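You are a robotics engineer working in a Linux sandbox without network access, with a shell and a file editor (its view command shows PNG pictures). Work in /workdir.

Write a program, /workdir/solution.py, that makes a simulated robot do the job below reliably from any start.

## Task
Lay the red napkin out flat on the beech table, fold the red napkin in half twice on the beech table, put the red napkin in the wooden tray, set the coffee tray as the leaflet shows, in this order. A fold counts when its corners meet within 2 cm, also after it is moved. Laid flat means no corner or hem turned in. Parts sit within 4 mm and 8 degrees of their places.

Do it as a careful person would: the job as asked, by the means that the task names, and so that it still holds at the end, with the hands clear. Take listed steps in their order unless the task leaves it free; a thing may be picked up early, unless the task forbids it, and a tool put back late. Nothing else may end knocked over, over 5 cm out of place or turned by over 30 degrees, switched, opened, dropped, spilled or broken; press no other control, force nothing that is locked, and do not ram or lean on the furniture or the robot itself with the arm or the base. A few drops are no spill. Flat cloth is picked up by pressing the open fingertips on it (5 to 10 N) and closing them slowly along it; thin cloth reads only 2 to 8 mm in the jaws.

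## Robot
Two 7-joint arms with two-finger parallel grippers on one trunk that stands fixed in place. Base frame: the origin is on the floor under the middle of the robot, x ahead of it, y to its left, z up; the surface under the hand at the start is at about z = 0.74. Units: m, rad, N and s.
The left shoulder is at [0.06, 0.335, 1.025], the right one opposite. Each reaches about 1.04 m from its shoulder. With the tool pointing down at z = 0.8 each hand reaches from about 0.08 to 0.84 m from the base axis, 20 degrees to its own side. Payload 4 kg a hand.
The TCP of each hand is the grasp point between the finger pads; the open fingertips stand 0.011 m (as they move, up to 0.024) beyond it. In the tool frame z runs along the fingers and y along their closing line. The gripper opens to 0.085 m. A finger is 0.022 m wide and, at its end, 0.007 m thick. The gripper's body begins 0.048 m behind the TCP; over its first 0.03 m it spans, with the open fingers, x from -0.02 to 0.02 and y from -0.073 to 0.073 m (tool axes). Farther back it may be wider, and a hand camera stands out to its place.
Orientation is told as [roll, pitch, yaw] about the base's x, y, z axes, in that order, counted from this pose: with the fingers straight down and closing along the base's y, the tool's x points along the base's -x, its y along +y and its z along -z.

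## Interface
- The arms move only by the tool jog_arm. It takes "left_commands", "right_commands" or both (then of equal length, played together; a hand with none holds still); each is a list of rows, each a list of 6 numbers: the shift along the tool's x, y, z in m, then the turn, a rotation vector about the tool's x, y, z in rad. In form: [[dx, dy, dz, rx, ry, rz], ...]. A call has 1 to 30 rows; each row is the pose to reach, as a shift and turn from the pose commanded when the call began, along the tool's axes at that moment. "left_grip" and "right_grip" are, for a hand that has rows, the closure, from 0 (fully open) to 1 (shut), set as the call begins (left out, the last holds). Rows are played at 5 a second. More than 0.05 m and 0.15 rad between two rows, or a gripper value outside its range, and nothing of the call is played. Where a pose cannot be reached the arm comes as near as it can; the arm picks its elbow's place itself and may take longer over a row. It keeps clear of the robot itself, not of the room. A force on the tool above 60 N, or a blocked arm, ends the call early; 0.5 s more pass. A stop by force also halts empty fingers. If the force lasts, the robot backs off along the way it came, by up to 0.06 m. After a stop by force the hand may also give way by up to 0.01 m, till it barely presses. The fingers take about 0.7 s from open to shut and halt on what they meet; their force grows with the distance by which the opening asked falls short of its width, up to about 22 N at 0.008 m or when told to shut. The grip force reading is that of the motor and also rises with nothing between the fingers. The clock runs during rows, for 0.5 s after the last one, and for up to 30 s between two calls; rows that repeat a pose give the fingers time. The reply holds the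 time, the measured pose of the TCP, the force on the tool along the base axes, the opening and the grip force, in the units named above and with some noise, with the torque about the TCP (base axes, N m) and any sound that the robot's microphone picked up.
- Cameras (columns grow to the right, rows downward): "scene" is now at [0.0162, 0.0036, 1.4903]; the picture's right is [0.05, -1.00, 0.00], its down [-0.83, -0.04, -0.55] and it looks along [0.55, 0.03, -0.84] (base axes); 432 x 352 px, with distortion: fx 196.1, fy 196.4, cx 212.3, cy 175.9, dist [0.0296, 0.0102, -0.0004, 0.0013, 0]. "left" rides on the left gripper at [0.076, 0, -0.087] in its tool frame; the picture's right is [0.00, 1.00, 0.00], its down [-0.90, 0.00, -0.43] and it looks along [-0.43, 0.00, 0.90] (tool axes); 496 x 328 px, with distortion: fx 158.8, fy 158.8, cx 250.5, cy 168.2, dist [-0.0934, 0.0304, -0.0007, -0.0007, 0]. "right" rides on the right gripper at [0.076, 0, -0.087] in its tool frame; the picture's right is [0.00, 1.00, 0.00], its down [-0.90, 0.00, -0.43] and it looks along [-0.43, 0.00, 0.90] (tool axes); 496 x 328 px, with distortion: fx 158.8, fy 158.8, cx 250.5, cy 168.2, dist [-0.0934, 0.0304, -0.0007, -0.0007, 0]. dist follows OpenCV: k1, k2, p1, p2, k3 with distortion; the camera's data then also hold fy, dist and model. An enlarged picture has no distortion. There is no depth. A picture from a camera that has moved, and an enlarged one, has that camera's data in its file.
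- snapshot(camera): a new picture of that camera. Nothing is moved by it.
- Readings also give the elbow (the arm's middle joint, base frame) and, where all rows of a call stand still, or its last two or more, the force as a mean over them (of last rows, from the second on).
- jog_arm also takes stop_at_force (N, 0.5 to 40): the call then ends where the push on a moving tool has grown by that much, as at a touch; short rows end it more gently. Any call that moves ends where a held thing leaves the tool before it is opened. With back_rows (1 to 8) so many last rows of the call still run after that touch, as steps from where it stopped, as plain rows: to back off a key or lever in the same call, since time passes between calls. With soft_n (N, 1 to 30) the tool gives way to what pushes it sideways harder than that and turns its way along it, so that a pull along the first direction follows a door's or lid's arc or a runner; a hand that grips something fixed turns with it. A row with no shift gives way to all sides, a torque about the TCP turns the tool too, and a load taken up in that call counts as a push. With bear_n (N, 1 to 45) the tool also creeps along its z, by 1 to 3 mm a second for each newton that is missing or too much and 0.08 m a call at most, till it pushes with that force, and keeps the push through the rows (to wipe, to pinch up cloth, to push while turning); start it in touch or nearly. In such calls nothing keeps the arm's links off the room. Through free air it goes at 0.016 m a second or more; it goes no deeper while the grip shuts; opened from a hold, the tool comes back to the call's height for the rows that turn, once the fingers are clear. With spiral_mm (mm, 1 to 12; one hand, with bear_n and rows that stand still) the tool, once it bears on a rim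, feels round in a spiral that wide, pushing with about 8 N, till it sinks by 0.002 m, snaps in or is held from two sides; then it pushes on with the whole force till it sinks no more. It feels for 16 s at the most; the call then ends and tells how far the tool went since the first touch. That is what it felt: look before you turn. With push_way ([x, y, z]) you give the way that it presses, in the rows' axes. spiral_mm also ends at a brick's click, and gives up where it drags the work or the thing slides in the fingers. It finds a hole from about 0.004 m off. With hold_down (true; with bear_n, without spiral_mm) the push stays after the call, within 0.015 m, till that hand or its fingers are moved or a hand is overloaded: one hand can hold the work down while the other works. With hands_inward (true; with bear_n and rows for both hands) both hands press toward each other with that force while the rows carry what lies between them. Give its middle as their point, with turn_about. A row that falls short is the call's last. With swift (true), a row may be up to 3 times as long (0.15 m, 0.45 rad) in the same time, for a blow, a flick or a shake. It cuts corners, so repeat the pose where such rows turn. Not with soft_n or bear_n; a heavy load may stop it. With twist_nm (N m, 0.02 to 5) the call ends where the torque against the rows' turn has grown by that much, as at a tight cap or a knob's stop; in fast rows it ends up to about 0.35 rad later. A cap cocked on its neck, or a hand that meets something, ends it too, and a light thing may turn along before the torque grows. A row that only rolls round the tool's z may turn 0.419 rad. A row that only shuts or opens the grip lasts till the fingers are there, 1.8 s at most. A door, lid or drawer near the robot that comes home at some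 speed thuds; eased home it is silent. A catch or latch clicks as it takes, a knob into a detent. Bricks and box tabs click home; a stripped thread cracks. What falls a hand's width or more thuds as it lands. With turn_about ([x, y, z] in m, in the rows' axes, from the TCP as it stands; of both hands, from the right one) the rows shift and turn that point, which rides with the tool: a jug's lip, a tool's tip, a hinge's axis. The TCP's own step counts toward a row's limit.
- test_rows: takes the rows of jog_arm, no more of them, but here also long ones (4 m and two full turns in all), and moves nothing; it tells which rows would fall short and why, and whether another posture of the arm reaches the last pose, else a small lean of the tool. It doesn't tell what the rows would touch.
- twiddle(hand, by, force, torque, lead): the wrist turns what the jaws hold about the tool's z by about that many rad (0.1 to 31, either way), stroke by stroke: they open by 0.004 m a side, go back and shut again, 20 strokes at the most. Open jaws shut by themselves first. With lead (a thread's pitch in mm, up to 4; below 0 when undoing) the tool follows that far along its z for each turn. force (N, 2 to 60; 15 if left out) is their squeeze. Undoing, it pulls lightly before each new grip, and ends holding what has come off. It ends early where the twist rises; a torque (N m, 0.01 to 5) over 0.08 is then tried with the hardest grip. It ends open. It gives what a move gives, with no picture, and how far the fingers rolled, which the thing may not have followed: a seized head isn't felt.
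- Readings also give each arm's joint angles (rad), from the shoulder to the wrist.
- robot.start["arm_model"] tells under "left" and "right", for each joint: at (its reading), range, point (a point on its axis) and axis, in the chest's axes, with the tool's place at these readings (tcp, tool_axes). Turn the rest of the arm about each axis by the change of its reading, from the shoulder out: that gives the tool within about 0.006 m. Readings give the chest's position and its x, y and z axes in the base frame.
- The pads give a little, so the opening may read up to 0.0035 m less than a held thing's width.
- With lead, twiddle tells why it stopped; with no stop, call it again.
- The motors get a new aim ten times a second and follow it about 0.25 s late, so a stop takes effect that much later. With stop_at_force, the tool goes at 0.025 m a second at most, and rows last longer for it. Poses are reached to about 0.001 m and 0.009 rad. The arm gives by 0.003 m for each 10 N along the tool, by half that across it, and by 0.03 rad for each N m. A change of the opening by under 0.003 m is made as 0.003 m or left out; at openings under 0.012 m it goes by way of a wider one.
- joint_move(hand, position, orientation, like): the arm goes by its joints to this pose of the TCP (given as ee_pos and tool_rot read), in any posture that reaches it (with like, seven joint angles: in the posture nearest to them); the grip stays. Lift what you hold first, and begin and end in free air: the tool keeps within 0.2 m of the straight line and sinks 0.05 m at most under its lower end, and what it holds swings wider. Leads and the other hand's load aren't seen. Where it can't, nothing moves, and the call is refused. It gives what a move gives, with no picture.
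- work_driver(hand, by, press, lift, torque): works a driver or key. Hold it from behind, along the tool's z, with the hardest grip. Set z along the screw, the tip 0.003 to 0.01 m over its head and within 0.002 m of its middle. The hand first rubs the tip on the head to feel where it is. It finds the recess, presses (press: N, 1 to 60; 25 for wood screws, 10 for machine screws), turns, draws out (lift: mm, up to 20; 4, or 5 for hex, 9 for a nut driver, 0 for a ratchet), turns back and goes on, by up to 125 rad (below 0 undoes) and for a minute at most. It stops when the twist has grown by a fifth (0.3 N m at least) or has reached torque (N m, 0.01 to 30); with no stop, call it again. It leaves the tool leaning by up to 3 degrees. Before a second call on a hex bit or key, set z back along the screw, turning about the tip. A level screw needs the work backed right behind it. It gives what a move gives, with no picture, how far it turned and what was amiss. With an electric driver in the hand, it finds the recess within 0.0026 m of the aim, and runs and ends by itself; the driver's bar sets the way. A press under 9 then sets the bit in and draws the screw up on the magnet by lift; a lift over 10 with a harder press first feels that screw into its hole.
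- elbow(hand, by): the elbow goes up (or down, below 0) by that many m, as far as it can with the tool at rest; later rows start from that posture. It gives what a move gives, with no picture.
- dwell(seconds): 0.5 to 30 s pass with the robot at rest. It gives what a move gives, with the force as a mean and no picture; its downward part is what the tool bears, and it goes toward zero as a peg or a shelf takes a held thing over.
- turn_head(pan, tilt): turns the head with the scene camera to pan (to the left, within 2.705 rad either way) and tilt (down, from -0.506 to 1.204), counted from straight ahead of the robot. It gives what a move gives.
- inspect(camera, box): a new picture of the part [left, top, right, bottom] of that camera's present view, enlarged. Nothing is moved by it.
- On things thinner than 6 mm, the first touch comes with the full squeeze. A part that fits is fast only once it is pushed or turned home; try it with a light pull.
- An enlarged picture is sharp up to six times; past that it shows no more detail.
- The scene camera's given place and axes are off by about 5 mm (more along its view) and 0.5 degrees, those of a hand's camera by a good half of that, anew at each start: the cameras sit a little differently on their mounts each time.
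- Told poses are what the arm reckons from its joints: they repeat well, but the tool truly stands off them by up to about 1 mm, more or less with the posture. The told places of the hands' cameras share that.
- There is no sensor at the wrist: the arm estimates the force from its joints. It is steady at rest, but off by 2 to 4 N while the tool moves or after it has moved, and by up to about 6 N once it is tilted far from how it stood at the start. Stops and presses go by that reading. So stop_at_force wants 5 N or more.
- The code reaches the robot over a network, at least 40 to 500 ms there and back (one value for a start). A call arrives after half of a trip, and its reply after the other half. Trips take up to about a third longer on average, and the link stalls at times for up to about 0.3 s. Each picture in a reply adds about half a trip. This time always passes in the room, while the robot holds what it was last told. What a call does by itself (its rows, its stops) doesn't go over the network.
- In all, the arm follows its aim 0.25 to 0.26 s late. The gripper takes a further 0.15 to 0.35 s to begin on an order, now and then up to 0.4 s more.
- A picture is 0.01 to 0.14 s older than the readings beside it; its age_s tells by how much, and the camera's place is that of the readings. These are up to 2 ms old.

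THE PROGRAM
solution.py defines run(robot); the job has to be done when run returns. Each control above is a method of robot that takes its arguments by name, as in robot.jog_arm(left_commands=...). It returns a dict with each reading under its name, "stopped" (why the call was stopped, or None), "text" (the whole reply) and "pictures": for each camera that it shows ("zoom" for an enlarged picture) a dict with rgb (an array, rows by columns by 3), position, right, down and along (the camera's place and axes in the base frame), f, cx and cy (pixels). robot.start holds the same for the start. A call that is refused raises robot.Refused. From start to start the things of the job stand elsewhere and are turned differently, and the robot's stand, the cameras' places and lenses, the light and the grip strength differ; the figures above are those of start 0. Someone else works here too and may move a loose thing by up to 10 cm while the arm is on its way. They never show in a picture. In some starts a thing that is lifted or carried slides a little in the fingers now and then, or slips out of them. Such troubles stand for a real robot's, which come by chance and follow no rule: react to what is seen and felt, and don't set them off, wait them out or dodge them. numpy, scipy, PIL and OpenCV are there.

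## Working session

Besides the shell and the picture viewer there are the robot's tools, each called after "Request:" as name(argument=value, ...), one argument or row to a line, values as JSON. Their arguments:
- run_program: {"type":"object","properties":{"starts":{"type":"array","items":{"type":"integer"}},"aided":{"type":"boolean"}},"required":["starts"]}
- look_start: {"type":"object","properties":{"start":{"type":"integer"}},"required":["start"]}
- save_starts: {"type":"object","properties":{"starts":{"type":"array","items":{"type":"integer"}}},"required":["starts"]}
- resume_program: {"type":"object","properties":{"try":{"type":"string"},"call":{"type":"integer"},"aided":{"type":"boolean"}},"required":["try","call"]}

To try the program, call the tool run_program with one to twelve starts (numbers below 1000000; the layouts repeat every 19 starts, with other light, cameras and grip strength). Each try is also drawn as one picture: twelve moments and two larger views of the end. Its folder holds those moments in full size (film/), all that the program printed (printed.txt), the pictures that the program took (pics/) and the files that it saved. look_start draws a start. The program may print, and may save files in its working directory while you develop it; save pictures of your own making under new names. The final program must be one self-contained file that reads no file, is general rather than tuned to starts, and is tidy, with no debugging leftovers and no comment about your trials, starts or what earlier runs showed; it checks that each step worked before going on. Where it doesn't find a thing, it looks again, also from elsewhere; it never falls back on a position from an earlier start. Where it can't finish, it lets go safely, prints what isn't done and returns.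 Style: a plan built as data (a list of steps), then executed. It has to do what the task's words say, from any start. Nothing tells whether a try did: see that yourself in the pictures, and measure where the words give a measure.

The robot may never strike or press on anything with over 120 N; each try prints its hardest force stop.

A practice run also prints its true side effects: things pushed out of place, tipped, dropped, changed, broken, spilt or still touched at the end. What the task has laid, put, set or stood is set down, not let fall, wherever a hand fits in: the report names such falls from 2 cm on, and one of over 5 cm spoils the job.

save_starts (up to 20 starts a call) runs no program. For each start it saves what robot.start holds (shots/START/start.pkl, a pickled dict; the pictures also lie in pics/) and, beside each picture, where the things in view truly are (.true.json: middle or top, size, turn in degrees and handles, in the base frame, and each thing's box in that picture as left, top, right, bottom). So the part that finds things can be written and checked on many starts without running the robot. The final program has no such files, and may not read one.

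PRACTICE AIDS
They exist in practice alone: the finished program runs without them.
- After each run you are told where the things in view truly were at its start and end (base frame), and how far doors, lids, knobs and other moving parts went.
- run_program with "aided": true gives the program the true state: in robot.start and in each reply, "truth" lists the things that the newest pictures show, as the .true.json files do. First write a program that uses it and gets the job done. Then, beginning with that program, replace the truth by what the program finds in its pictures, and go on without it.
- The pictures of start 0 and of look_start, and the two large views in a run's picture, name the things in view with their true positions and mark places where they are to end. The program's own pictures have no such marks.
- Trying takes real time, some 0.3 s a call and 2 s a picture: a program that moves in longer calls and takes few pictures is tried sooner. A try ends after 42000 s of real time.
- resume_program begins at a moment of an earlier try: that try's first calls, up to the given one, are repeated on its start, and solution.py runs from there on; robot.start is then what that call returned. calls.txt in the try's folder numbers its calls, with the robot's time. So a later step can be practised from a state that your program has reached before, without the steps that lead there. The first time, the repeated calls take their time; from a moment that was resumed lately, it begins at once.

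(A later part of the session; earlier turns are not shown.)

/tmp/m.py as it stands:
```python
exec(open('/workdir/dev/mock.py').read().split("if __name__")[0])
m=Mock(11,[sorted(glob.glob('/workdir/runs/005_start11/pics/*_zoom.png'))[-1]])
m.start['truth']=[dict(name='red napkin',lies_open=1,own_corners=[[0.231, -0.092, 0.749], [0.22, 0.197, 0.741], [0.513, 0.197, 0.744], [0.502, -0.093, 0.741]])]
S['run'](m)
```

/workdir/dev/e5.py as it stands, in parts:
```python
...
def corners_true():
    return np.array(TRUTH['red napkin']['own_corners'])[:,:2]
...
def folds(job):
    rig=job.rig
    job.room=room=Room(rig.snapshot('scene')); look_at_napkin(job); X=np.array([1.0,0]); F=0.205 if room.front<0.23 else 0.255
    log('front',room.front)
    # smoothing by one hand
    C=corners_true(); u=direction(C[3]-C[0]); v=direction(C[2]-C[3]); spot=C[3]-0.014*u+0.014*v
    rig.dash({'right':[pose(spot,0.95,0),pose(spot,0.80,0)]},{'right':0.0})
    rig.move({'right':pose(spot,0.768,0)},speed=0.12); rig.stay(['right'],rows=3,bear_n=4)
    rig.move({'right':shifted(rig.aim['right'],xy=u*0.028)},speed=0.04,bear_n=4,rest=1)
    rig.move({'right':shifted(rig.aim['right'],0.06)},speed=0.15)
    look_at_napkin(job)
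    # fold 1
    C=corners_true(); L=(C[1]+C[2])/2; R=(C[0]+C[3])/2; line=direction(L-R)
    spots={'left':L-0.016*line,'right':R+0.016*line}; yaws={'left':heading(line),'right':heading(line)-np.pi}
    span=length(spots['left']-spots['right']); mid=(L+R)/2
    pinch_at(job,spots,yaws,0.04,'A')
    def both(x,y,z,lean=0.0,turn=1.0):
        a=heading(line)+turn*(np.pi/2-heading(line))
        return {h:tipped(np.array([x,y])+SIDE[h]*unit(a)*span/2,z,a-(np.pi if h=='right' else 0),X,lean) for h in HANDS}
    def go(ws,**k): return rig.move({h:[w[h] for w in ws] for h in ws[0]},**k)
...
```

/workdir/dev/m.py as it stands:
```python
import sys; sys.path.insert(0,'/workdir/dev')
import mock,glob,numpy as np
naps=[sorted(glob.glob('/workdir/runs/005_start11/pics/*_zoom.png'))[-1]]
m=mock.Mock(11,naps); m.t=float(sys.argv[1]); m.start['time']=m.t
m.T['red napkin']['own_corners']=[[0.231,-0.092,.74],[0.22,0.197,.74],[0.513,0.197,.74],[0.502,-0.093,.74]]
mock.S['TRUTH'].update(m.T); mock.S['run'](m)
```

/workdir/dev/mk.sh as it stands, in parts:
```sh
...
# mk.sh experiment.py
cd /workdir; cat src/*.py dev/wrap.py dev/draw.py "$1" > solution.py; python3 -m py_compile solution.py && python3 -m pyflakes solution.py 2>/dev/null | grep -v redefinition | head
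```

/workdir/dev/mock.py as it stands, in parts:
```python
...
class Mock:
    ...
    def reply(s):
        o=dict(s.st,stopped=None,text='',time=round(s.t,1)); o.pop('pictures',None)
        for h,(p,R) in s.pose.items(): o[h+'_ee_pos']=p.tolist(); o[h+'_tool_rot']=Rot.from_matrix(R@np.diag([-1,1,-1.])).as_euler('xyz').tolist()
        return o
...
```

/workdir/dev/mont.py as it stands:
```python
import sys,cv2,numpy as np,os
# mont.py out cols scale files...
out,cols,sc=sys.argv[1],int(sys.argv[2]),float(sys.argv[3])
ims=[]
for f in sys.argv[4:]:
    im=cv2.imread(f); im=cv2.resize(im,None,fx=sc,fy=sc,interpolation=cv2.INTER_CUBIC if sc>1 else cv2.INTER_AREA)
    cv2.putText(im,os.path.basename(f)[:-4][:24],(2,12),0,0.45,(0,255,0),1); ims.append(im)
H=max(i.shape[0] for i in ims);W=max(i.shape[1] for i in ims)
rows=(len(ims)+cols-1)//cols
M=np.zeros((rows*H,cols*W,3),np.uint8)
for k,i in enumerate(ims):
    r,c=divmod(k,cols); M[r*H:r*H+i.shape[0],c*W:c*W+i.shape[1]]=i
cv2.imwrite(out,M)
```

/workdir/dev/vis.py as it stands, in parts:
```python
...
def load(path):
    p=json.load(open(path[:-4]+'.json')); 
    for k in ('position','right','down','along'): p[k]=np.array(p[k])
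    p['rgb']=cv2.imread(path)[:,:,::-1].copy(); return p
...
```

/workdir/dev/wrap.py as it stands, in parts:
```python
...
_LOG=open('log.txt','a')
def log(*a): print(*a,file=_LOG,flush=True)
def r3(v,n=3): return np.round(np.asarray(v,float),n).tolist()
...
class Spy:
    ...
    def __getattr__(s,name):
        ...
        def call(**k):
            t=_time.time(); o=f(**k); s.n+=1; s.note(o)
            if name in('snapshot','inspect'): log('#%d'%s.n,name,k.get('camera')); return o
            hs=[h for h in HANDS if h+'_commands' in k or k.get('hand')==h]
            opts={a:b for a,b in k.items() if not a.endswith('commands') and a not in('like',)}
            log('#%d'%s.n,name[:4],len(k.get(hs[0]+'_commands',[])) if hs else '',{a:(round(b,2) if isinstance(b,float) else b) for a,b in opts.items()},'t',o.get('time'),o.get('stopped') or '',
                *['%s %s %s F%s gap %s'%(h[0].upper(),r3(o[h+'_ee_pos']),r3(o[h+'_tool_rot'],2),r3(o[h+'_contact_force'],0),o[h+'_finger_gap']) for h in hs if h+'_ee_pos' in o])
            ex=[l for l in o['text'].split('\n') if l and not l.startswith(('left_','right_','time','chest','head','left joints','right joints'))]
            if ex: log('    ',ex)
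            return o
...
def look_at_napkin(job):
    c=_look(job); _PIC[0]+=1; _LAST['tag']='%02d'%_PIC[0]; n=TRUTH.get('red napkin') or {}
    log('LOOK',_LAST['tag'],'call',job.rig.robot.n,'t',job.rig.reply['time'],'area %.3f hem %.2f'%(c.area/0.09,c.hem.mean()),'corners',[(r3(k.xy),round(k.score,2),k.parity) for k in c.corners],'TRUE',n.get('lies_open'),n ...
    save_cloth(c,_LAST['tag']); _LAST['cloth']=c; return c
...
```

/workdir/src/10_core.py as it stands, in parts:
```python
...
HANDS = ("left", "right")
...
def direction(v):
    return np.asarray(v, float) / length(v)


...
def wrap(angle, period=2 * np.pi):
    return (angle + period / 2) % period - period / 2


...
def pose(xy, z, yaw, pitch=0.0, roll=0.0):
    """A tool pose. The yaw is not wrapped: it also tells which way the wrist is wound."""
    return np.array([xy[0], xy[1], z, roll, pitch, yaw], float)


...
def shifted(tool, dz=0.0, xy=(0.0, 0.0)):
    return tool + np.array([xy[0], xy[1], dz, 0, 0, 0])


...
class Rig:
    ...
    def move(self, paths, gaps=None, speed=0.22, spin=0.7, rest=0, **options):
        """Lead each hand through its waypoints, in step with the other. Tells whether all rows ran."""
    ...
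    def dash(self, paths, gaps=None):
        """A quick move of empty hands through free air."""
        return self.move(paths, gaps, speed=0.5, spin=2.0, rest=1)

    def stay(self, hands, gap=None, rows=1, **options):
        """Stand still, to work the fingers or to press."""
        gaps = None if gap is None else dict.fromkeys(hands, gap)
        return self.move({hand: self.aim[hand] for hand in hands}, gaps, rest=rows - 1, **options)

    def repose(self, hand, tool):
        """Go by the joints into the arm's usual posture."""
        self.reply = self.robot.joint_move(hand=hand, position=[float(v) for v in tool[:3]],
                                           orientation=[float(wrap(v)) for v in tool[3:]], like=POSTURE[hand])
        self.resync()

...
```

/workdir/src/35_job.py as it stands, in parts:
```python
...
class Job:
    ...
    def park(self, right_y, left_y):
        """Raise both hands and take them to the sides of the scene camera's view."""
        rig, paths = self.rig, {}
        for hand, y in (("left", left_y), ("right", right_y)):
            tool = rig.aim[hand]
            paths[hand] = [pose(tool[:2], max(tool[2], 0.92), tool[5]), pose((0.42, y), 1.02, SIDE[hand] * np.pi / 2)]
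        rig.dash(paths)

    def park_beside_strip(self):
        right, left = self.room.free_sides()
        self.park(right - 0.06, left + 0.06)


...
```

Request:
resume_program(
  try="005_start11",
  call=87,
  aided=true,
)

```text
start 11: the program ran to its end; ended at 246 s after 58 calls; force stops 0; side effects: guest basket was pushed out of place; picture: runs/008_start11/film.png
truly, at the start (base frame, m): red napkin middle [0.459, -0.019, 0.762], its own corners [[0.443, -0.025, 0.741], [0.546, -0.038, 0.741], [0.467, -0.051, 0.786], [0.35, 0.019, 0.741]], 18% lying open; beech table top [0.6, 0.03, 0.74], turned -90.0 degrees; wooden tray inside top [0.405, 0.384, 0.745], turned -89.0 degrees; copper coffee tray middle [0.302, -0.274, 0.745], turned -89.0 degrees; coffee saucer middle [0.54, -0.227, 0.754], turned -78.0 degrees; small water tumbler middle [0.441, -0.219, 0.78], turned -78.0 degrees; brass sweet dish middle [0.462, -0.298, 0.757], turned -78.0 degrees; lemon cologne bottle middle [0.493, -0.353, 0.784], turned -78.0 degrees; guest cup middle [0.609, -0.355, 0.772], turned 36.0 degrees; domed dish lid middle [0.486, -0.415, 0.767], turned -78.0 degrees; crockery tray middle [0.52, -0.305, 0.744], turned -78.0 degrees; coffee tray leaflet middle [0.675, 0.103, 0.873], turned -94.0 degrees; wooden tray middle [0.405, 0.384, 0.754], turned -89.0 degrees
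truly, at the end (base frame, m): red napkin middle [0.352, 0.033, 0.742], its own corners [[0.286, -0.115, 0.749], [0.284, 0.178, 0.743], [0.283, 0.178, 0.742], [0.283, -0.115, 0.741]], 51% lying open; beech table top [0.6, 0.03, 0.74], turned -90.0 degrees; wooden tray inside top [0.407, 0.471, 0.745], turned -88.0 degrees; copper coffee tray middle [0.302, -0.274, 0.745], turned -89.0 degrees; coffee saucer middle [0.54, -0.227, 0.754], turned -78.0 degrees; small water tumbler middle [0.441, -0.219, 0.78], turned -78.0 degrees; brass sweet dish middle [0.462, -0.298, 0.757], turned -78.0 degrees; lemon cologne bottle middle [0.493, -0.353, 0.784], turned -78.0 degrees; guest cup middle [0.609, -0.355, 0.772], turned 36.0 degrees; domed dish lid middle [0.486, -0.415, 0.767], turned -78.0 degrees; crockery tray middle [0.52, -0.305, 0.744], turned -78.0 degrees; coffee tray leaflet middle [0.675, 0.103, 0.873], turned -94.0 degrees
```

```bash
cd /workdir; grep -H "START\|END" runs/007_start0/log.txt runs/008*/log.txt
```

```text
runs/007_start0/log.txt:START 1798636185.5781472
runs/007_start0/log.txt:END 1798636365.7660828
runs/008_start11/log.txt:START 1798638571.3212476
runs/008_start11/log.txt:END 1798638973.3295155
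```

```bash
cd /workdir; grep -v "snapshot\|inspect" runs/008_start11/log.txt | cut -c1-260; cd runs/008_start11; python3 ../../dev/mont.py /tmp/m0.png 4 0.8 top_02.png top_A1s.png top_A2l.png top_A3s.png top_Bhl.png top_B1s.png top_B2l.png top_B3s.png top_Chl.png top_C1s.png top_C2l.png top_C4s.png
```

```text
START 1798638571.3212476
#2 jog_ 3 {'swift': True} t 173.7  L [0.42, 0.405, 1.02] [-0.0, 0.0, 1.57] F[-2.0, -0.0, 0.0] gap 0.0338 R [0.42, -0.214, 1.02] [0.0, -0.0, -1.58] F[-1.0, 1.0, 0.0] gap 0.0338
LOOK 01 call 3 t 173.7 area 0.921 hem 0.93 corners [([0.515, 0.19], 0.95, 0), ([0.221, 0.192], 0.95, 1), ([0.232, -0.098], 0.78, 0), ([0.501, -0.099], 0.91, 1)] TRUE 0.94 0.756 [[0.231, -0.092, 0.749], [0.22, 0.197, 0.741], [0.513, 0.197, 0.744], [0.502, -0.09
front 0.20599999999999996
#4 jog_ 7 {'swift': True, 'right_grip': 1.0} t 176.2  R [0.49, -0.079, 0.8] [-0.0, -0.01, 0.0] F[-1.0, 0.0, 2.0] gap 0.0
#5 jog_ 2 {} t 177.2  R [0.489, -0.08, 0.768] [0.0, -0.01, -0.0] F[-1.0, 1.0, 2.0] gap 0.0
#6 jog_ 3 {'bear_n': 4} t 178.4  R [0.49, -0.08, 0.767] [0.0, -0.01, -0.0] F[-2.0, 0.0, 2.0] gap 0.0
#7 jog_ 5 {'bear_n': 4} t 180.0  R [0.518, -0.079, 0.765] [0.0, -0.01, -0.0] F[-3.0, -1.0, 5.0] gap 0.0
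#8 jog_ 2 {} t 181.1  R [0.519, -0.08, 0.825] [0.0, -0.01, -0.0] F[-1.0, 1.0, 1.0] gap 0.0
#9 jog_ 6 {'swift': True} t 183.2  L [0.42, 0.405, 1.02] [-0.0, 0.0, 1.57] F[-3.0, -0.0, 1.0] gap 0.0338 R [0.42, -0.215, 1.02] [0.0, 0.0, -1.58] F[-1.0, 0.0, 2.0] gap 0.0
LOOK 02 call 10 t 183.2 area 0.947 hem 0.94 corners [([0.516, 0.191], 0.95, 0), ([0.221, 0.192], 0.95, 1), ([0.231, -0.097], 0.79, 0), ([0.516, -0.096], 0.94, 1)] TRUE 0.96 0.749 [[0.229, -0.092, 0.749], [0.221, 0.196, 0.741], [0.513, 0.198, 0.743], [0.515, -0
#11 jog_ 5 {'swift': True, 'left_grip': 0.53, 'right_grip': 0.53} t 185.5  L [0.367, 0.18, 0.869] [-0.0, -0.0, 1.59] F[-2.0, -2.0, -0.0] gap 0.04 R [0.371, -0.076, 0.869] [0.0, -0.0, -1.55] F[-1.0, -1.0, 1.0] gap 0.04
TRUE Ah [[0.229, -0.092, 0.749], [0.221, 0.196, 0.741], [0.513, 0.198, 0.743], [0.515, -0.091, 0.742]] 0.749
#14 jog_ 4 {} t 187.3  L [0.368, 0.181, 0.767] [-0.0, 0.0, 1.59] F[-2.0, 0.0, 1.0] gap 0.04 R [0.371, -0.076, 0.768] [0.0, -0.0, -1.55] F[-1.0, 0.0, 1.0] gap 0.04
#15 jog_ 4 {'bear_n': 7} t 188.7  L [0.368, 0.181, 0.764] [-0.0, -0.0, 1.59] F[-2.0, 0.0, 9.0] gap 0.04 R [0.372, -0.076, 0.764] [0.0, -0.0, -1.55] F[-1.0, -0.0, 6.0] gap 0.04
#16 jog_ 4 {'bear_n': 7, 'left_grip': 1.0, 'right_grip': 1.0} t 190.7  L [0.368, 0.18, 0.766] [-0.0, -0.0, 1.59] F[-3.0, -1.0, 7.0] gap 0.0022 R [0.372, -0.075, 0.765] [0.0, -0.0, -1.55] F[-2.0, 1.0, 6.0] gap 0.0022
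#17 jog_ 8 {} t 192.9  L [0.367, 0.182, 0.942] [-0.0, -0.0, 1.59] F[-2.0, -2.0, 0.0] gap 0.0022 R [0.372, -0.076, 0.943] [-0.0, -0.0, -1.55] F[-1.0, -1.0, 1.0] gap 0.0022
TRUE A1 [[0.363, -0.093, 0.788], [0.376, 0.197, 0.787], [0.378, 0.2, 0.785], [0.39, -0.087, 0.786]] 0.932
#19 jog_ 22 {} t 198.0  L [0.427, 0.159, 0.77] [0.5, 0.0, 1.57] F[-2.0, -1.0, 1.0] gap 0.0022 R [0.427, -0.1, 0.77] [-0.5, -0.0, -1.57] F[-1.0, 0.0, 2.0] gap 0.0022
TRUE A2 [[0.286, -0.115, 0.749], [0.284, 0.178, 0.743], [0.283, 0.178, 0.742], [0.283, -0.114, 0.741]] 0.761
#22 jog_ 2 {'left_grip': 0.79, 'right_grip': 0.79} t 199.6  L [0.426, 0.16, 0.77] [0.5, 0.0, 1.57] F[-1.0, -1.0, 1.0] gap 0.018 R [0.427, -0.1, 0.77] [-0.5, 0.0, -1.57] F[-1.0, 0.0, 2.0] gap 0.018
#23 jog_ 6 {} t 201.4  L [0.472, 0.159, 0.84] [0.5, 0.0, 1.57] F[-0.0, -2.0, 0.0] gap 0.018 R [0.472, -0.099, 0.84] [-0.5, 0.0, -1.57] F[-1.0, 0.0, 1.0] gap 0.018
TRUE Ar [[0.286, -0.115, 0.749], [0.284, 0.178, 0.743], [0.283, 0.178, 0.742], [0.283, -0.115, 0.741]] 0.749
#26 jog_ 6 {'swift': True} t 203.8  L [0.418, 0.406, 1.017] [-0.0, 0.0, 1.58] F[-2.0, -2.0, 0.0] gap 0.018 R [0.42, -0.216, 1.018] [-0.0, 0.0, -1.57] F[-0.0, 0.0, 1.0] gap 0.018
LOOK 03 call 27 t 203.8 area 0.487 hem 0.57 corners [([0.285, 0.173], 0.77, 1)] TRUE 0.51 0.749 [[0.286, -0.115, 0.749], [0.284, 0.178, 0.743], [0.283, 0.178, 0.742], [0.283, -0.115, 0.741]]
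TRUE A3 [[0.286, -0.115, 0.749], [0.284, 0.178, 0.743], [0.283, 0.178, 0.742], [0.283, -0.115, 0.741]] 0.749
#29 jog_ 6 {'swift': True, 'left_grip': 0.47} t 210.1  L [0.358, 0.034, 0.925] [-0.01, -0.0, 0.01] F[-2.0, -1.0, -0.0] gap 0.0446
     ['left hand out of reach, approached as far as the arm can: row 5 (row 5: joint 1 at its end (1 is at the shoulder); short by 0.058 m and 0.017 rad)']
TRUE Bh [[0.286, -0.115, 0.749], [0.284, 0.178, 0.743], [0.283, 0.178, 0.742], [0.283, -0.115, 0.741]] 0.749
#31 jog_ 6 {} t 211.0  L [0.359, 0.034, 0.915] [-0.01, -0.0, 0.01] F[-1.0, -1.0, 2.0] gap 0.0446
     ['left hand out of reach, approached as far as the arm can: row 1 (row 1: joint 1 at its end (1 is at the shoulder); short by 0.016 m and 0.0 rad)']
#32 jog_ 4 {'bear_n': 7} t 212.4  L [0.359, 0.034, 0.91] [-0.01, -0.0, 0.01] F[-1.0, -1.0, 2.0] gap 0.0446
#33 jog_ 4 {'bear_n': 7, 'left_grip': 1.0} t 214.1  L [0.361, 0.034, 0.906] [-0.01, -0.0, 0.02] F[-2.0, -0.0, -1.0] gap 0.0
     ['left hand out of reach, approached as far as the arm can: row 3 (row 3: joint 1 at its end (1 is at the shoulder); short by 0.0 m and 0.0 rad)']
#34 jog_ 4 {} t 215.5  L [0.355, 0.032, 0.954] [-0.0, -0.0, 0.0] F[-1.0, -1.0, 1.0] gap 0.0
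TRUE B1 [[0.286, -0.115, 0.749], [0.284, 0.178, 0.743], [0.283, 0.178, 0.742], [0.283, -0.115, 0.741]] 0.749
#36 jog_ 27 {} t 216.4  L [0.354, 0.032, 0.954] [-0.0, -0.0, 0.01] F[-1.0, -0.0, 1.0] gap 0.0
     ['left hand out of reach, approached as far as the arm can: row 1 (row 1: joint 1 at its end (1 is at the shoulder); short by 0.014 m and 0.122 rad)']
TRUE B2 [[0.286, -0.115, 0.749], [0.284, 0.178, 0.743], [0.283, 0.178, 0.742], [0.283, -0.115, 0.741]] 0.749
#38 jog_ 2 {'left_grip': 0.79} t 218.1  L [0.354, 0.032, 0.954] [-0.0, -0.0, 0.01] F[-1.0, -0.0, 1.0] gap 0.018
#39 jog_ 6 {} t 219.9  L [0.399, 0.032, 1.024] [-0.0, 0.0, 0.01] F[-1.0, -2.0, -1.0] gap 0.018
TRUE Br [[0.286, -0.115, 0.749], [0.284, 0.178, 0.743], [0.283, 0.178, 0.742], [0.283, -0.115, 0.741]] 0.749
#41 jog_ 6 {'swift': True} t 222.1  L [0.42, 0.406, 1.021] [0.0, 0.0, 1.57] F[-1.0, 0.0, 1.0] gap 0.018 R [0.42, -0.215, 1.017] [-0.01, 0.0, -1.57] F[-0.0, 0.0, 0.0] gap 0.018
LOOK 04 call 42 t 222.1 area 0.487 hem 0.57 corners [([0.285, 0.173], 0.78, 1)] TRUE 0.51 0.749 [[0.286, -0.115, 0.749], [0.284, 0.178, 0.743], [0.283, 0.178, 0.742], [0.283, -0.115, 0.741]]
TRUE B3 [[0.286, -0.115, 0.749], [0.284, 0.178, 0.743], [0.283, 0.178, 0.742], [0.283, -0.115, 0.741]] 0.749
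#44 jog_ 6 {'swift': True, 'left_grip': 0.47} t 227.0  L [0.421, 0.032, 0.928] [-0.0, 0.01, 1.58] F[-1.0, -0.0, 1.0] gap 0.0446
     ['left hand out of reach, approached as far as the arm can: row 5 (row 5: joint 1 at its end (1 is at the shoulder); short by 0.058 m and 0.017 rad)']
TRUE Ch [[0.286, -0.115, 0.749], [0.284, 0.178, 0.743], [0.283, 0.178, 0.742], [0.283, -0.115, 0.741]] 0.749
#46 jog_ 6 {} t 228.1  L [0.42, 0.033, 0.883] [0.0, 0.01, 1.58] F[-1.0, -0.0, -2.0] gap 0.0446
     ['left hand out of reach, approached as far as the arm can: row 2 (row 2: joint 1 at its end (1 is at the shoulder); short by 0.009 m and 0.0 rad)']
#47 jog_ 4 {'bear_n': 7} t 229.5  L [0.422, 0.033, 0.87] [-0.0, 0.01, 1.57] F[-1.0, -0.0, -1.0] gap 0.0446
#48 jog_ 4 {'bear_n': 7, 'left_grip': 1.0} t 231.9  L [0.422, 0.033, 0.859] [0.0, 0.01, 1.58] F[-1.0, -1.0, 1.0] gap 0.0
#49 jog_ 8 {} t 232.8  L [0.418, 0.034, 0.86] [-0.0, 0.01, 1.58] F[-1.0, -1.0, -0.0] gap 0.0
     ['left hand out of reach, approached as far as the arm can: row 1 (row 1: joint 1 at its end (1 is at the shoulder); short by 0.013 m and 0.0 rad)']
TRUE C1 [[0.286, -0.115, 0.749], [0.284, 0.178, 0.743], [0.283, 0.178, 0.742], [0.283, -0.115, 0.741]] 0.749
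#51 jog_ 29 {} t 239.4  L [0.474, 0.473, 0.779] [0.3, 0.0, 1.6] F[-1.0, 1.0, -0.0] gap 0.0
TRUE C2 [[0.286, -0.115, 0.749], [0.284, 0.178, 0.743], [0.283, 0.178, 0.742], [0.283, -0.115, 0.741]] 0.749
#53 jog_ 2 {'left_grip': 0.79} t 241.1  L [0.473, 0.473, 0.78] [0.3, 0.0, 1.6] F[-1.0, 0.0, -1.0] gap 0.018
#54 jog_ 7 {} t 243.0  L [0.513, 0.474, 0.88] [0.3, 0.0, 1.6] F[-1.0, -0.0, 0.0] gap 0.018
TRUE C3 [[0.286, -0.115, 0.749], [0.284, 0.178, 0.743], [0.283, 0.178, 0.742], [0.283, -0.115, 0.741]] 0.749
#56 jog_ 6 {'swift': True} t 245.3  L [0.42, 0.101, 1.02] [0.0, 0.0, 1.57] F[-2.0, -1.0, 0.0] gap 0.018 R [0.421, -0.301, 1.017] [-0.01, 0.0, -1.57] F[-1.0, 0.0, 1.0] gap 0.018
TRUE C4 [[0.286, -0.115, 0.749], [0.284, 0.178, 0.743], [0.283, 0.178, 0.742], [0.283, -0.115, 0.741]] 0.749
END 1798638973.3295155
```

View /tmp/m0.png

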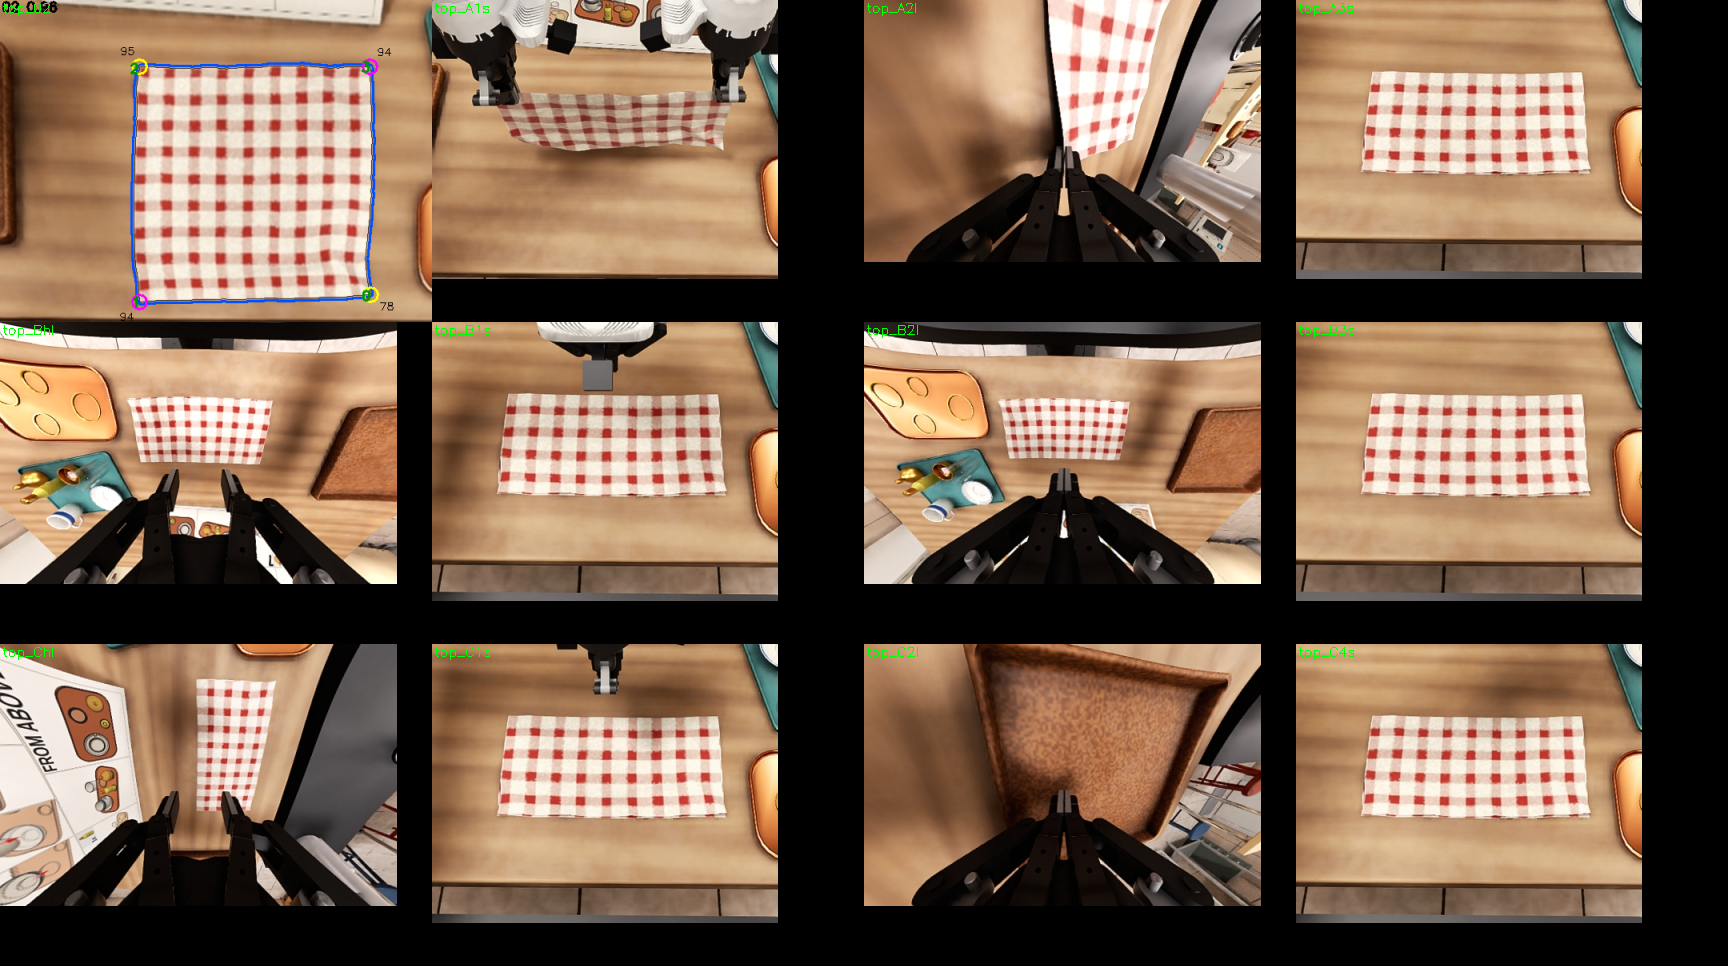

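```bash
cd /workdir; cat dev/ik.py; python3 - <<'E'
import pickle
s=pickle.load(open('shots/0/start.pkl','rb'))
for k,v in s['arm_model']['left'].items(): print(k,v)
E
grep -c "joint 1" runs/00[4-8]*/log.txt | grep -v ":0"; cat runs/00[4-8]*/log.txt | grep -o "(row [0-9]*: [^;]*" | sed 's/row [0-9]*//' | sort | uniq -c
```

```text
import numpy as np,pickle
from scipy.spatial.transform import Rotation as Rot
from scipy.optimize import least_squares
AM=pickle.load(open('/workdir/shots/0/start.pkl','rb'))['arm_model']
def fk(h,q):
    m=AM[h]; R=np.eye(3); t=np.zeros(3); pts=[]
    for i in range(7):
        p=np.array(m['point'][i]); pts.append(R@p+t+[0,0,1.0248])
        Ri=Rot.from_rotvec(np.array(m['axis'][i])*(q[i]-m['at'][i])).as_matrix()
        t=t+R@(p-Ri@p); R=R@Ri
    return R@m['tcp']+t+[0,0,1.0248], R@np.array(m['tool_axes']).T, pts
def ik(h,p,R,q0=None,free7=True):
    m=AM[h]; lo,hi=np.array(m['range']).T.copy()
    if free7: lo[6],hi[6]=-20,20
    q0=np.array(m['at'] if q0 is None else q0)
    def f(q):
        a,b,_=fk(h,q); return np.r_[a-p,0.3*Rot.from_matrix(b.T@R).as_rotvec(),0.001*(q-q0)[:6]]
    r=least_squares(f,q0,bounds=(lo,hi)); return r.x,np.linalg.norm(r.fun[:6])
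if __name__=='__main__':
    R=np.diag([-1.,1,-1])
    for z in (0.765,0.95,1.05,1.10):
        print('z',z)
        for x in (0.16,0.22,0.35,0.55,0.65):
            print('  x',x,[ (lambda q,e:f'{y}: j6 {q[5]:.2f} j7 {q[6]:.2f}'+(' X' if e>0.002 else ''))(*ik('left',np.array([x,y,z]),R)) for y in (-0.25,-0.1,0.05,0.22,0.45)])
at [-0.03613, 0.60109, -0.74543, 1.3357, 0.40282, 1.35664, 2.4384]
range [[-3.05433, 3.05433], [-2.19911, 2.19911], [-3.05433, 3.05433], [0.03491, 2.53073], [-3.05433, 3.05433], [-2.04204, 2.04204], [-3.05433, 3.05433]]
point [[0.06, 0.33, -0.1284], [0.0598, 0.3354, 0.0], [0.1785, 0.346, 0.1735], [0.294, 0.3455, 0.3495], [0.4457, 0.2087, 0.3077], [0.5245, 0.1415, 0.2853], [0.5244, 0.1413, 0.1178]]
axis [[0.0, 0.0, -1.0], [-0.036, 0.9994, 0.0], [0.5651, 0.0204, 0.8248], [0.5326, 0.7545, -0.3835], [0.7444, -0.6332, -0.212], [0.6478, 0.7618, -0.0004], [0.0001, -0.0006, -1.0]]
slides [False, False, False, False, False, False, False]
tcp [0.5244, 0.1412, -0.0242]
tool_axes [[-1.0, 0.0015, -0.0001], [0.0015, 1.0, -0.0006], [0.0001, -0.0006, -1.0]]
runs/008_start11/log.txt:7
      7 (: joint 1 at its end (1 is at the shoulder)
      8 (: joint 4 at its end (1 is at the shoulder)
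      2 (: joint 6 at its end (1 is at the shoulder)
      9 (: the arm would meet the other arm
      3 (: the arm would meet the robot's body
```

```bash
cd /workdir; python3 - <<'E'
s=open('dev/wrap.py').read()
s=s.replace("'%s %s %s F%s gap %s'%(h[0].upper(),r3(o[h+'_ee_pos']),r3(o[h+'_tool_rot'],2),r3(o[h+'_contact_force'],0),o[h+'_finger_gap'])","'%s %s %s F%s gap %s q%s'%(h[0].upper(),r3(o[h+'_ee_pos']),r3(o[h+'_tool_rot'],2),r3(o[h+'_contact_force'],0),o[h+'_finger_gap'],r3(o[h+'_joint angles'],1))")
s=s.replace("def log(*a): print(*a,file=_LOG,flush=True)","def log(*a): print(' '.join(map(str,a)).replace(', ',',').replace('-0.0,','0,').replace('0.0,','0,').replace('[0.','[.').replace(',0.',',.').replace('-0.','-.'),file=_LOG,flush=True)")
open('dev/wrap.py','w').write(s)
s=open('src/35_job.py').read()
s=s.replace("""        rig.dash(paths)

""","""        rig.dash(paths)
        for hand in HANDS:
            if rig.wound_up(hand):
                rig.repose(hand, shifted(rig.aim[hand], 0.04))

""")
open('src/35_job.py','w').write(s)
s=open('src/10_core.py').read()
s=s.replace('''    def repose(self, hand, tool):''','''    def wound_up(self, hand):
        """Whether the arm has strayed into a posture that leaves its joints little room."""
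        angles = self.reply[hand + "_joint angles"]
        return angles[1] < 0 or angles[5] < 0 or np.abs(angles)[[0, 2, 4]].max() > 2.2

    def repose(self, hand, tool):''')
open('src/10_core.py','w').write(s)
s=open('dev/e5.py').read()
a=s.index("    # smoothing by one hand"); b=s.index("    # fold 1")
s=s[:a]+'''    C=corners_true(); u=direction(C[3]-C[0]); v=direction(C[2]-C[3]); spot=C[0]+0.014*u+0.014*v
    rig.dash({'right':[pose(spot,0.95,0),pose(spot,0.80,0)]},{'right':0.0})
    rig.move({'right':pose(spot,0.768,0)},speed=0.12); rig.stay(['right'],rows=3,bear_n=4)
    rig.move({'right':shifted(rig.aim['right'],xy=-u*0.024-v*0.012)},speed=0.04,bear_n=4,rest=1)
    rig.move({'right':shifted(rig.aim['right'],0.06)},speed=0.15)
    look_at_napkin(job)
'''+s[b:]
open('dev/e5.py','w').write(s)
E
dev/mk.sh dev/e5.py; python3 dev/m.py 100; tail -2 /tmp/mock/log.txt | cut -c1-200
```

```text
TRUE C4 [[.231,-.092,.74],[.22,.197,.74],[.513,.197,.74],[.502,-.093,.74]] 0.803
END 1798639596.5947354
```

Request:
resume_program(
  try="005_start11",
  call=87,
  aided=true,
)

```text
start 11: the program ran to its end; ended at 261 s after 59 calls; force stops 0; side effects: guest basket was pushed out of place; picture: runs/009_start11/film.png
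truly, at the start (base frame, m): red napkin middle [0.459, -0.019, 0.762], its own corners [[0.443, -0.025, 0.741], [0.546, -0.038, 0.741], [0.467, -0.051, 0.786], [0.35, 0.019, 0.741]], 18% lying open; beech table top [0.6, 0.03, 0.74], turned -90.0 degrees; wooden tray inside top [0.405, 0.384, 0.745], turned -89.0 degrees; copper coffee tray middle [0.302, -0.274, 0.745], turned -89.0 degrees; coffee saucer middle [0.54, -0.227, 0.754], turned -78.0 degrees; small water tumbler middle [0.441, -0.219, 0.78], turned -78.0 degrees; brass sweet dish middle [0.462, -0.298, 0.757], turned -78.0 degrees; lemon cologne bottle middle [0.493, -0.353, 0.784], turned -78.0 degrees; guest cup middle [0.609, -0.355, 0.772], turned 36.0 degrees; domed dish lid middle [0.486, -0.415, 0.767], turned -78.0 degrees; crockery tray middle [0.52, -0.305, 0.744], turned -78.0 degrees; coffee tray leaflet middle [0.675, 0.103, 0.873], turned -94.0 degrees; wooden tray middle [0.405, 0.384, 0.754], turned -89.0 degrees
truly, at the end (base frame, m): red napkin middle [0.376, 0.49, 0.76], its own corners [[0.336, 0.43, 0.753], [0.348, 0.401, 0.753], [0.314, 0.485, 0.747], [0.255, 0.453, 0.758]], 33% lying open; beech table top [0.6, 0.03, 0.74], turned -90.0 degrees; wooden tray inside top [0.407, 0.471, 0.745], turned -88.0 degrees; copper coffee tray middle [0.302, -0.274, 0.745], turned -89.0 degrees; coffee saucer middle [0.54, -0.227, 0.754], turned -78.0 degrees; small water tumbler middle [0.441, -0.219, 0.78], turned -78.0 degrees; brass sweet dish middle [0.462, -0.298, 0.757], turned -78.0 degrees; lemon cologne bottle middle [0.493, -0.353, 0.784], turned -78.0 degrees; guest cup middle [0.609, -0.355, 0.772], turned 36.0 degrees; domed dish lid middle [0.486, -0.415, 0.767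], turned -78.0 degrees; crockery tray middle [0.52, -0.305, 0.744], turned -78.0 degrees; coffee tray leaflet middle [0.675, 0.103, 0.873], turned -94.0 degrees
```

```bash
cd /workdir; grep -v "snapshot\|inspect" runs/009_start11/log.txt | cut -c1-300; cd runs/009_start11; python3 ../../dev/mont.py /tmp/m0.png 4 0.8 top_02.png top_A3s.png top_Bhl.png top_B1s.png top_B2l.png top_B3s.png top_Chl.png top_C1s.png top_C2l.png top_C3l.png top_C4s.png
```

```text
START 1798639681.1597137
#2 jog_ 3 {'swift': True} t 173.7  L [.42,.405,1.02] [0,0,1.57] F[-2.0,0,.0] gap 0.0338 q[2.1,-.3,2.1,1.8,.2,1.2,1.6] R [.42,-.214,1.02] [0,0,-1.58] F[-1.0,1.0,.0] gap 0.0338 q[-.4,.3,-.9,1.7,.3,1.3,1.0]
#3 join 0 {'hand': 'left','position': [.42,.40529943534410434,1.06],'orientation': [0,0,1.5707963267948966]} t 180.3  L [.42,.406,1.06] [0,0,1.57] F[-1.0,0,-.0] gap 0.0338 q[-.2,.1,0,1.7,0,1.3,1.8]
LOOK 01 call 4 t 180.3 area 0.920 hem 0.93 corners [([.515,.19],.96,0),([.221,.192],.95,1),([.232,-.098],.78,0),([.501,-.099],.91,1)] TRUE 0.94 0.756 [[.231,-.092,.749],[.22,.197,.741],[.513,.197,.744],[.502,-.093,.741]]
front 0.20599999999999996
#5 jog_ 7 {'swift': True,'right_grip': 1.0} t 182.9  R [.244,-.078,.801] [0,0,.0] F[-1.0,0,1.0] gap 0.0 q[.3,.7,-.9,2.3,.9,.6,1.3]
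#6 jog_ 2 {} t 183.9  R [.245,-.078,.768] [0,0,.0] F[-1.0,0,1.0] gap 0.0 q[.4,.7,-.8,2.3,1.1,.6,1.1]
#7 jog_ 3 {'bear_n': 4} t 185.1  R [.245,-.078,.767] [0,0,.0] F[-2.0,0,2.0] gap 0.0 q[.4,.7,-.8,2.3,1.1,.5,1.1]
#8 jog_ 5 {'bear_n': 4} t 186.6  R [.221,-.09,.765] [0,0,.0] F[0,1.0,4.0] gap 0.0 q[.4,.7,-.7,2.4,1.1,.5,1.0]
#9 jog_ 2 {} t 187.6  R [.22,-.09,.825] [.01,0,.0] F[1.0,0,.0] gap 0.0 q[.3,.6,-1.0,2.3,.8,.7,1.3]
#10 jog_ 6 {'swift': True} t 189.7  L [.42,.405,1.02] [0,0,1.57] F[-1.0,-1.0,.0] gap 0.0338 q[-.2,.2,0,1.8,0,1.2,1.8] R [.42,-.215,1.02] [0,0,-1.57] F[-1.0,0,1.0] gap 0.0 q[-.4,.3,-.9,1.7,.3,1.3,1.0]
LOOK 02 call 11 t 189.7 area 0.946 hem 0.95 corners [([.514,.188],.95,0),([.22,.192],.95,1),([.218,-.102],.92,0),([.501,-.098],.9,1)] TRUE 0.97 0.752 [[.219,-.096,.744],[.22,.197,.741],[.512,.195,.744],[.502,-.093,.741]]
#12 jog_ 5 {'swift': True,'left_grip': 0.53,'right_grip': 0.53} t 191.8  L [.364,.18,.869] [.01,0,1.55] F[-1.0,-1.0,.0] gap 0.04 q[.2,.4,-.3,2.1,.1,.7,1.0] R [.36,-.079,.87] [0,0,-1.59] F[0,2.0,2.0] gap 0.04 q[.2,.6,-.8,1.9,.5,.9,.4]
TRUE Ah [[.219,-.096,.744],[.22,.197,.741],[.512,.195,.744],[.502,-.093,.741]] 0.752
#15 jog_ 4 {} t 193.3  L [.364,.181,.767] [.01,0,1.55] F[-1.0,0,1.0] gap 0.04 q[.3,.6,-.2,2.2,.3,.4,.9] R [.36,-.079,.768] [0,0,-1.59] F[0,1.0,3.0] gap 0.04 q[.3,.7,-.6,2.0,.7,.6,.2]
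#16 jog_ 4 {'bear_n': 7} t 194.7  L [.366,.18,.764] [0,0,1.55] F[-2.0,1.0,8.0] gap 0.04 q[.3,.6,-.2,2.2,.3,.3,.9] R [.36,-.079,.764] [0,0,-1.59] F[0,0,3.0] gap 0.04 q[.3,.7,-.6,2.0,.7,.6,.2]
#17 jog_ 4 {'bear_n': 7,'left_grip': 1.0,'right_grip': 1.0} t 196.7  L [.365,.18,.765] [0,0,1.55] F[0,0,6.0] gap 0.0022 q[.3,.6,-.2,2.2,.3,.3,.9] R [.361,-.078,.765] [0,0,-1.59] F[-1.0,-1.0,7.0] gap 0.0022 q[.3,.7,-.6,2.0,.7,.6,.2]
#18 jog_ 8 {} t 198.9  L [.366,.18,.942] [0,0,1.55] F[-1.0,0,1.0] gap 0.0022 q[.2,.2,-.3,2.0,.1,1.0,1.0] R [.36,-.079,.942] [0,0,-1.59] F[-1.0,1.0,.0] gap 0.0022 q[.1,.4,-.8,1.8,.4,1.0,.5]
TRUE A1 [[.344,-.095,.786],[.377,.196,.788],[.379,.2,.786],[.383,-.085,.787]] 0.933
#20 jog_ 22 {} t 204.0  L [.427,.16,.77] [.5,0,1.57] F[-2.0,-1.0,1.0] gap 0.0022 q[.2,.9,-.3,1.5,0,1.2,1.2] R [.427,-.1,.771] [-.5,0,-1.57] F[-1.0,0,1.0] gap 0.0022 q[.1,1.1,-.7,1.4,.3,1.3,.8]
TRUE A2 [[.284,-.116,.745],[.284,.178,.744],[.283,.181,.743],[.282,-.111,.741]] 0.762
#23 jog_ 2 {'left_grip': 0.79,'right_grip': 0.79} t 205.6  L [.426,.16,.77] [.5,0,1.57] F[-2.0,-1.0,1.0] gap 0.018 q[.2,.9,-.3,1.5,0,1.2,1.2] R [.426,-.1,.771] [-.5,0,-1.57] F[-1.0,0,1.0] gap 0.018 q[.1,1.1,-.7,1.4,.3,1.3,.8]
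#24 jog_ 6 {} t 207.4  L [.471,.159,.84] [.5,0,1.57] F[0,1.0,-1.0] gap 0.018 q[.2,.9,-.3,1.3,0,1.4,1.2] R [.472,-.1,.841] [-.5,0,-1.57] F[-1.0,2.0,2.0] gap 0.018 q[.1,1.0,-.7,1.2,.3,1.5,.9]
TRUE Ar [[.284,-.116,.745],[.284,.178,.744],[.283,.181,.743],[.282,-.111,.741]] 0.747
#27 jog_ 6 {'swift': True} t 209.8  L [.421,.405,1.018] [0,0,1.57] F[-1.0,-1.0,-.0] gap 0.018 q[-.3,.2,-.1,1.7,0,1.2,1.7] R [.419,-.214,1.019] [0,0,-1.57] F[-1.0,1.0,1.0] gap 0.018 q[-.4,.3,-.9,1.7,.3,1.2,1.0]
LOOK 03 call 28 t 209.8 area 0.489 hem 0.50 corners [([.282,-.122],.88,0)] TRUE 0.51 0.747 [[.284,-.116,.745],[.284,.178,.744],[.283,.181,.743],[.282,-.111,.741]]
TRUE A3 [[.284,-.116,.745],[.284,.178,.744],[.283,.181,.743],[.282,-.111,.741]] 0.747
#30 jog_ 6 {'swift': True,'left_grip': 0.47} t 212.0  L [.354,.032,.868] [0,0,-.0] F[0,-2.0,-.0] gap 0.0446 q[.4,.6,-.5,1.8,.4,.8,2.0]
TRUE Bh [[.284,-.116,.745],[.284,.178,.744],[.283,.181,.743],[.282,-.111,.741]] 0.747
#32 jog_ 4 {} t 213.5  L [.354,.033,.765] [0,.01,-.0] F[-1.0,-1.0,.0] gap 0.0446 q[.5,.7,-.4,1.9,.5,.6,1.9]
#33 jog_ 4 {'bear_n': 7} t 214.9  L [.354,.033,.763] [0,0,-.0] F[-2.0,0,8.0] gap 0.0454 q[.5,.7,-.4,1.9,.5,.6,1.9]
#34 jog_ 4 {'bear_n': 7,'left_grip': 1.0} t 221.1  L [.355,.032,.765] [0,0,-.0] F[-1.0,0,7.0] gap 0.0022 q[.5,.7,-.4,1.9,.5,.6,1.9]
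#35 jog_ 9 {} t 223.4  L [.355,.034,.95] [0,0,-.01] F[0,-1.0,.0] gap 0.0022 q[.3,.4,-.6,1.7,.3,1.1,2.1]
TRUE B1 [[.286,.017,.791],[.307,.049,.789],[.354,.104,.745],[.384,-.025,.741]] 0.939
#37 jog_ 27 {} t 229.6  L [.427,.03,.774] [.5,0,1.58] F[-1.0,0,-1.0] gap 0.0022 q[.4,1.0,-.2,1.3,-.1,1.3,1.0]
TRUE B2 [[.285,-.039,.741],[.287,-.039,.742],[.322,.111,.741],[.34,.03,.74]] 0.795
#39 jog_ 2 {'left_grip': 0.79} t 231.1  L [.427,.03,.774] [.5,0,1.58] F[-1.0,1.0,-1.0] gap 0.018 q[.4,1.0,-.2,1.3,-.1,1.3,1.0]
#40 jog_ 6 {} t 232.8  L [.472,.03,.844] [.5,0,1.58] F[-1.0,0,.0] gap 0.018 q[.4,1.0,-.2,1.0,-.1,1.5,1.0]
TRUE Br [[.285,-.04,.741],[.286,-.04,.742],[.322,.111,.741],[.34,.03,.74]] 0.795
#42 jog_ 7 {'swift': True} t 236.0  L [.418,.404,1.02] [0,0,1.58] F[-1.0,0,-.0] gap 0.018 q[-.2,.2,0,1.8,0,1.2,1.8] R [.419,-.215,1.019] [0,-.01,-1.57] F[-1.0,1.0,1.0] gap 0.018 q[-.4,.3,-.9,1.7,.3,1.2,1.0]
LOOK 04 call 43 t 236.0 area 0.258 hem 0.48 corners [([.283,-.045],.84,1),([.433,-.043],.91,1)] TRUE 0.27 0.795 [[.285,-.04,.741],[.286,-.04,.742],[.322,.111,.741],[.34,.03,.74]]
TRUE B3 [[.285,-.04,.741],[.286,-.04,.742],[.322,.111,.741],[.34,.03,.74]] 0.795
#45 jog_ 6 {'swift': True,'left_grip': 0.47} t 239.2  L [.421,.03,.87] [0,0,1.58] F[-1.0,-1.0,.0] gap 0.0446 q[.6,.6,-.2,1.7,.1,.9,.8]
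TRUE Ch [[.285,-.04,.741],[.286,-.04,.742],[.322,.111,.741],[.34,.03,.74]] 0.795
#47 jog_ 4 {} t 240.7  L [.421,.03,.767] [0,0,1.58] F[-1.0,0,.0] gap 0.0446 q[.6,.8,-.2,1.8,.2,.6,.7]
#48 jog_ 4 {'bear_n': 7} t 242.1  L [.421,.03,.763] [0,0,1.57] F[-2.0,1.0,8.0] gap 0.0454 q[.6,.8,-.2,1.8,.2,.6,.7]
#49 jog_ 4 {'bear_n': 7,'left_grip': 1.0} t 244.1  L [.422,.029,.765] [0,0,1.57] F[-1.0,0,7.0] gap 0.0014 q[.6,.8,-.2,1.8,.2,.6,.7]
#50 jog_ 10 {} t 246.6  L [.339,.03,.961] [0,0,1.57] F[0,0,-.0] gap 0.0014 q[.6,.3,-.3,1.7,.1,1.1,.7]
TRUE C1 [[.346,.003,.791],[.333,-.005,.797],[.361,.107,.741],[.389,.021,.741]] 0.95
#52 jog_ 28 {} t 253.7  L [.471,.474,.778] [.3,0,1.61] F[0,-1.0,-.0] gap 0.0014 q[-.2,.8,.1,1.6,0,1.0,1.8]
TRUE C2 [[.337,.429,.753],[.35,.401,.753],[.314,.485,.747],[.255,.453,.758]] 0.788
#54 jog_ 2 {'left_grip': 0.79} t 255.4  L [.471,.474,.778] [.3,0,1.61] F[0,-1.0,.0] gap 0.0176 q[-.2,.8,.1,1.6,0,1.0,1.8]
#55 jog_ 7 {} t 257.5  L [.511,.475,.879] [.3,0,1.61] F[-1.0,-1.0,1.0] gap 0.0176 q[-.2,.8,.1,1.3,0,1.3,1.8]
TRUE C3 [[.336,.43,.753],[.348,.401,.753],[.314,.485,.747],[.255,.453,.758]] 0.788
#57 jog_ 6 {'swift': True} t 260.5  L [.42,.1,1.02] [0,0,1.57] F[-1.0,-1.0,1.0] gap 0.0176 q[.4,.3,-.2,1.6,0,1.3,1.0] R [.419,-.3,1.019] [0,0,-1.57] F[-1.0,0,1.0] gap 0.018 q[-.6,.3,-.9,1.8,.2,1.2,1.3]
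TRUE C4 [[.336,.43,.753],[.348,.401,.753],[.314,.485,.747],[.255,.453,.758]] 0.788
END 1798640478.2565074
```

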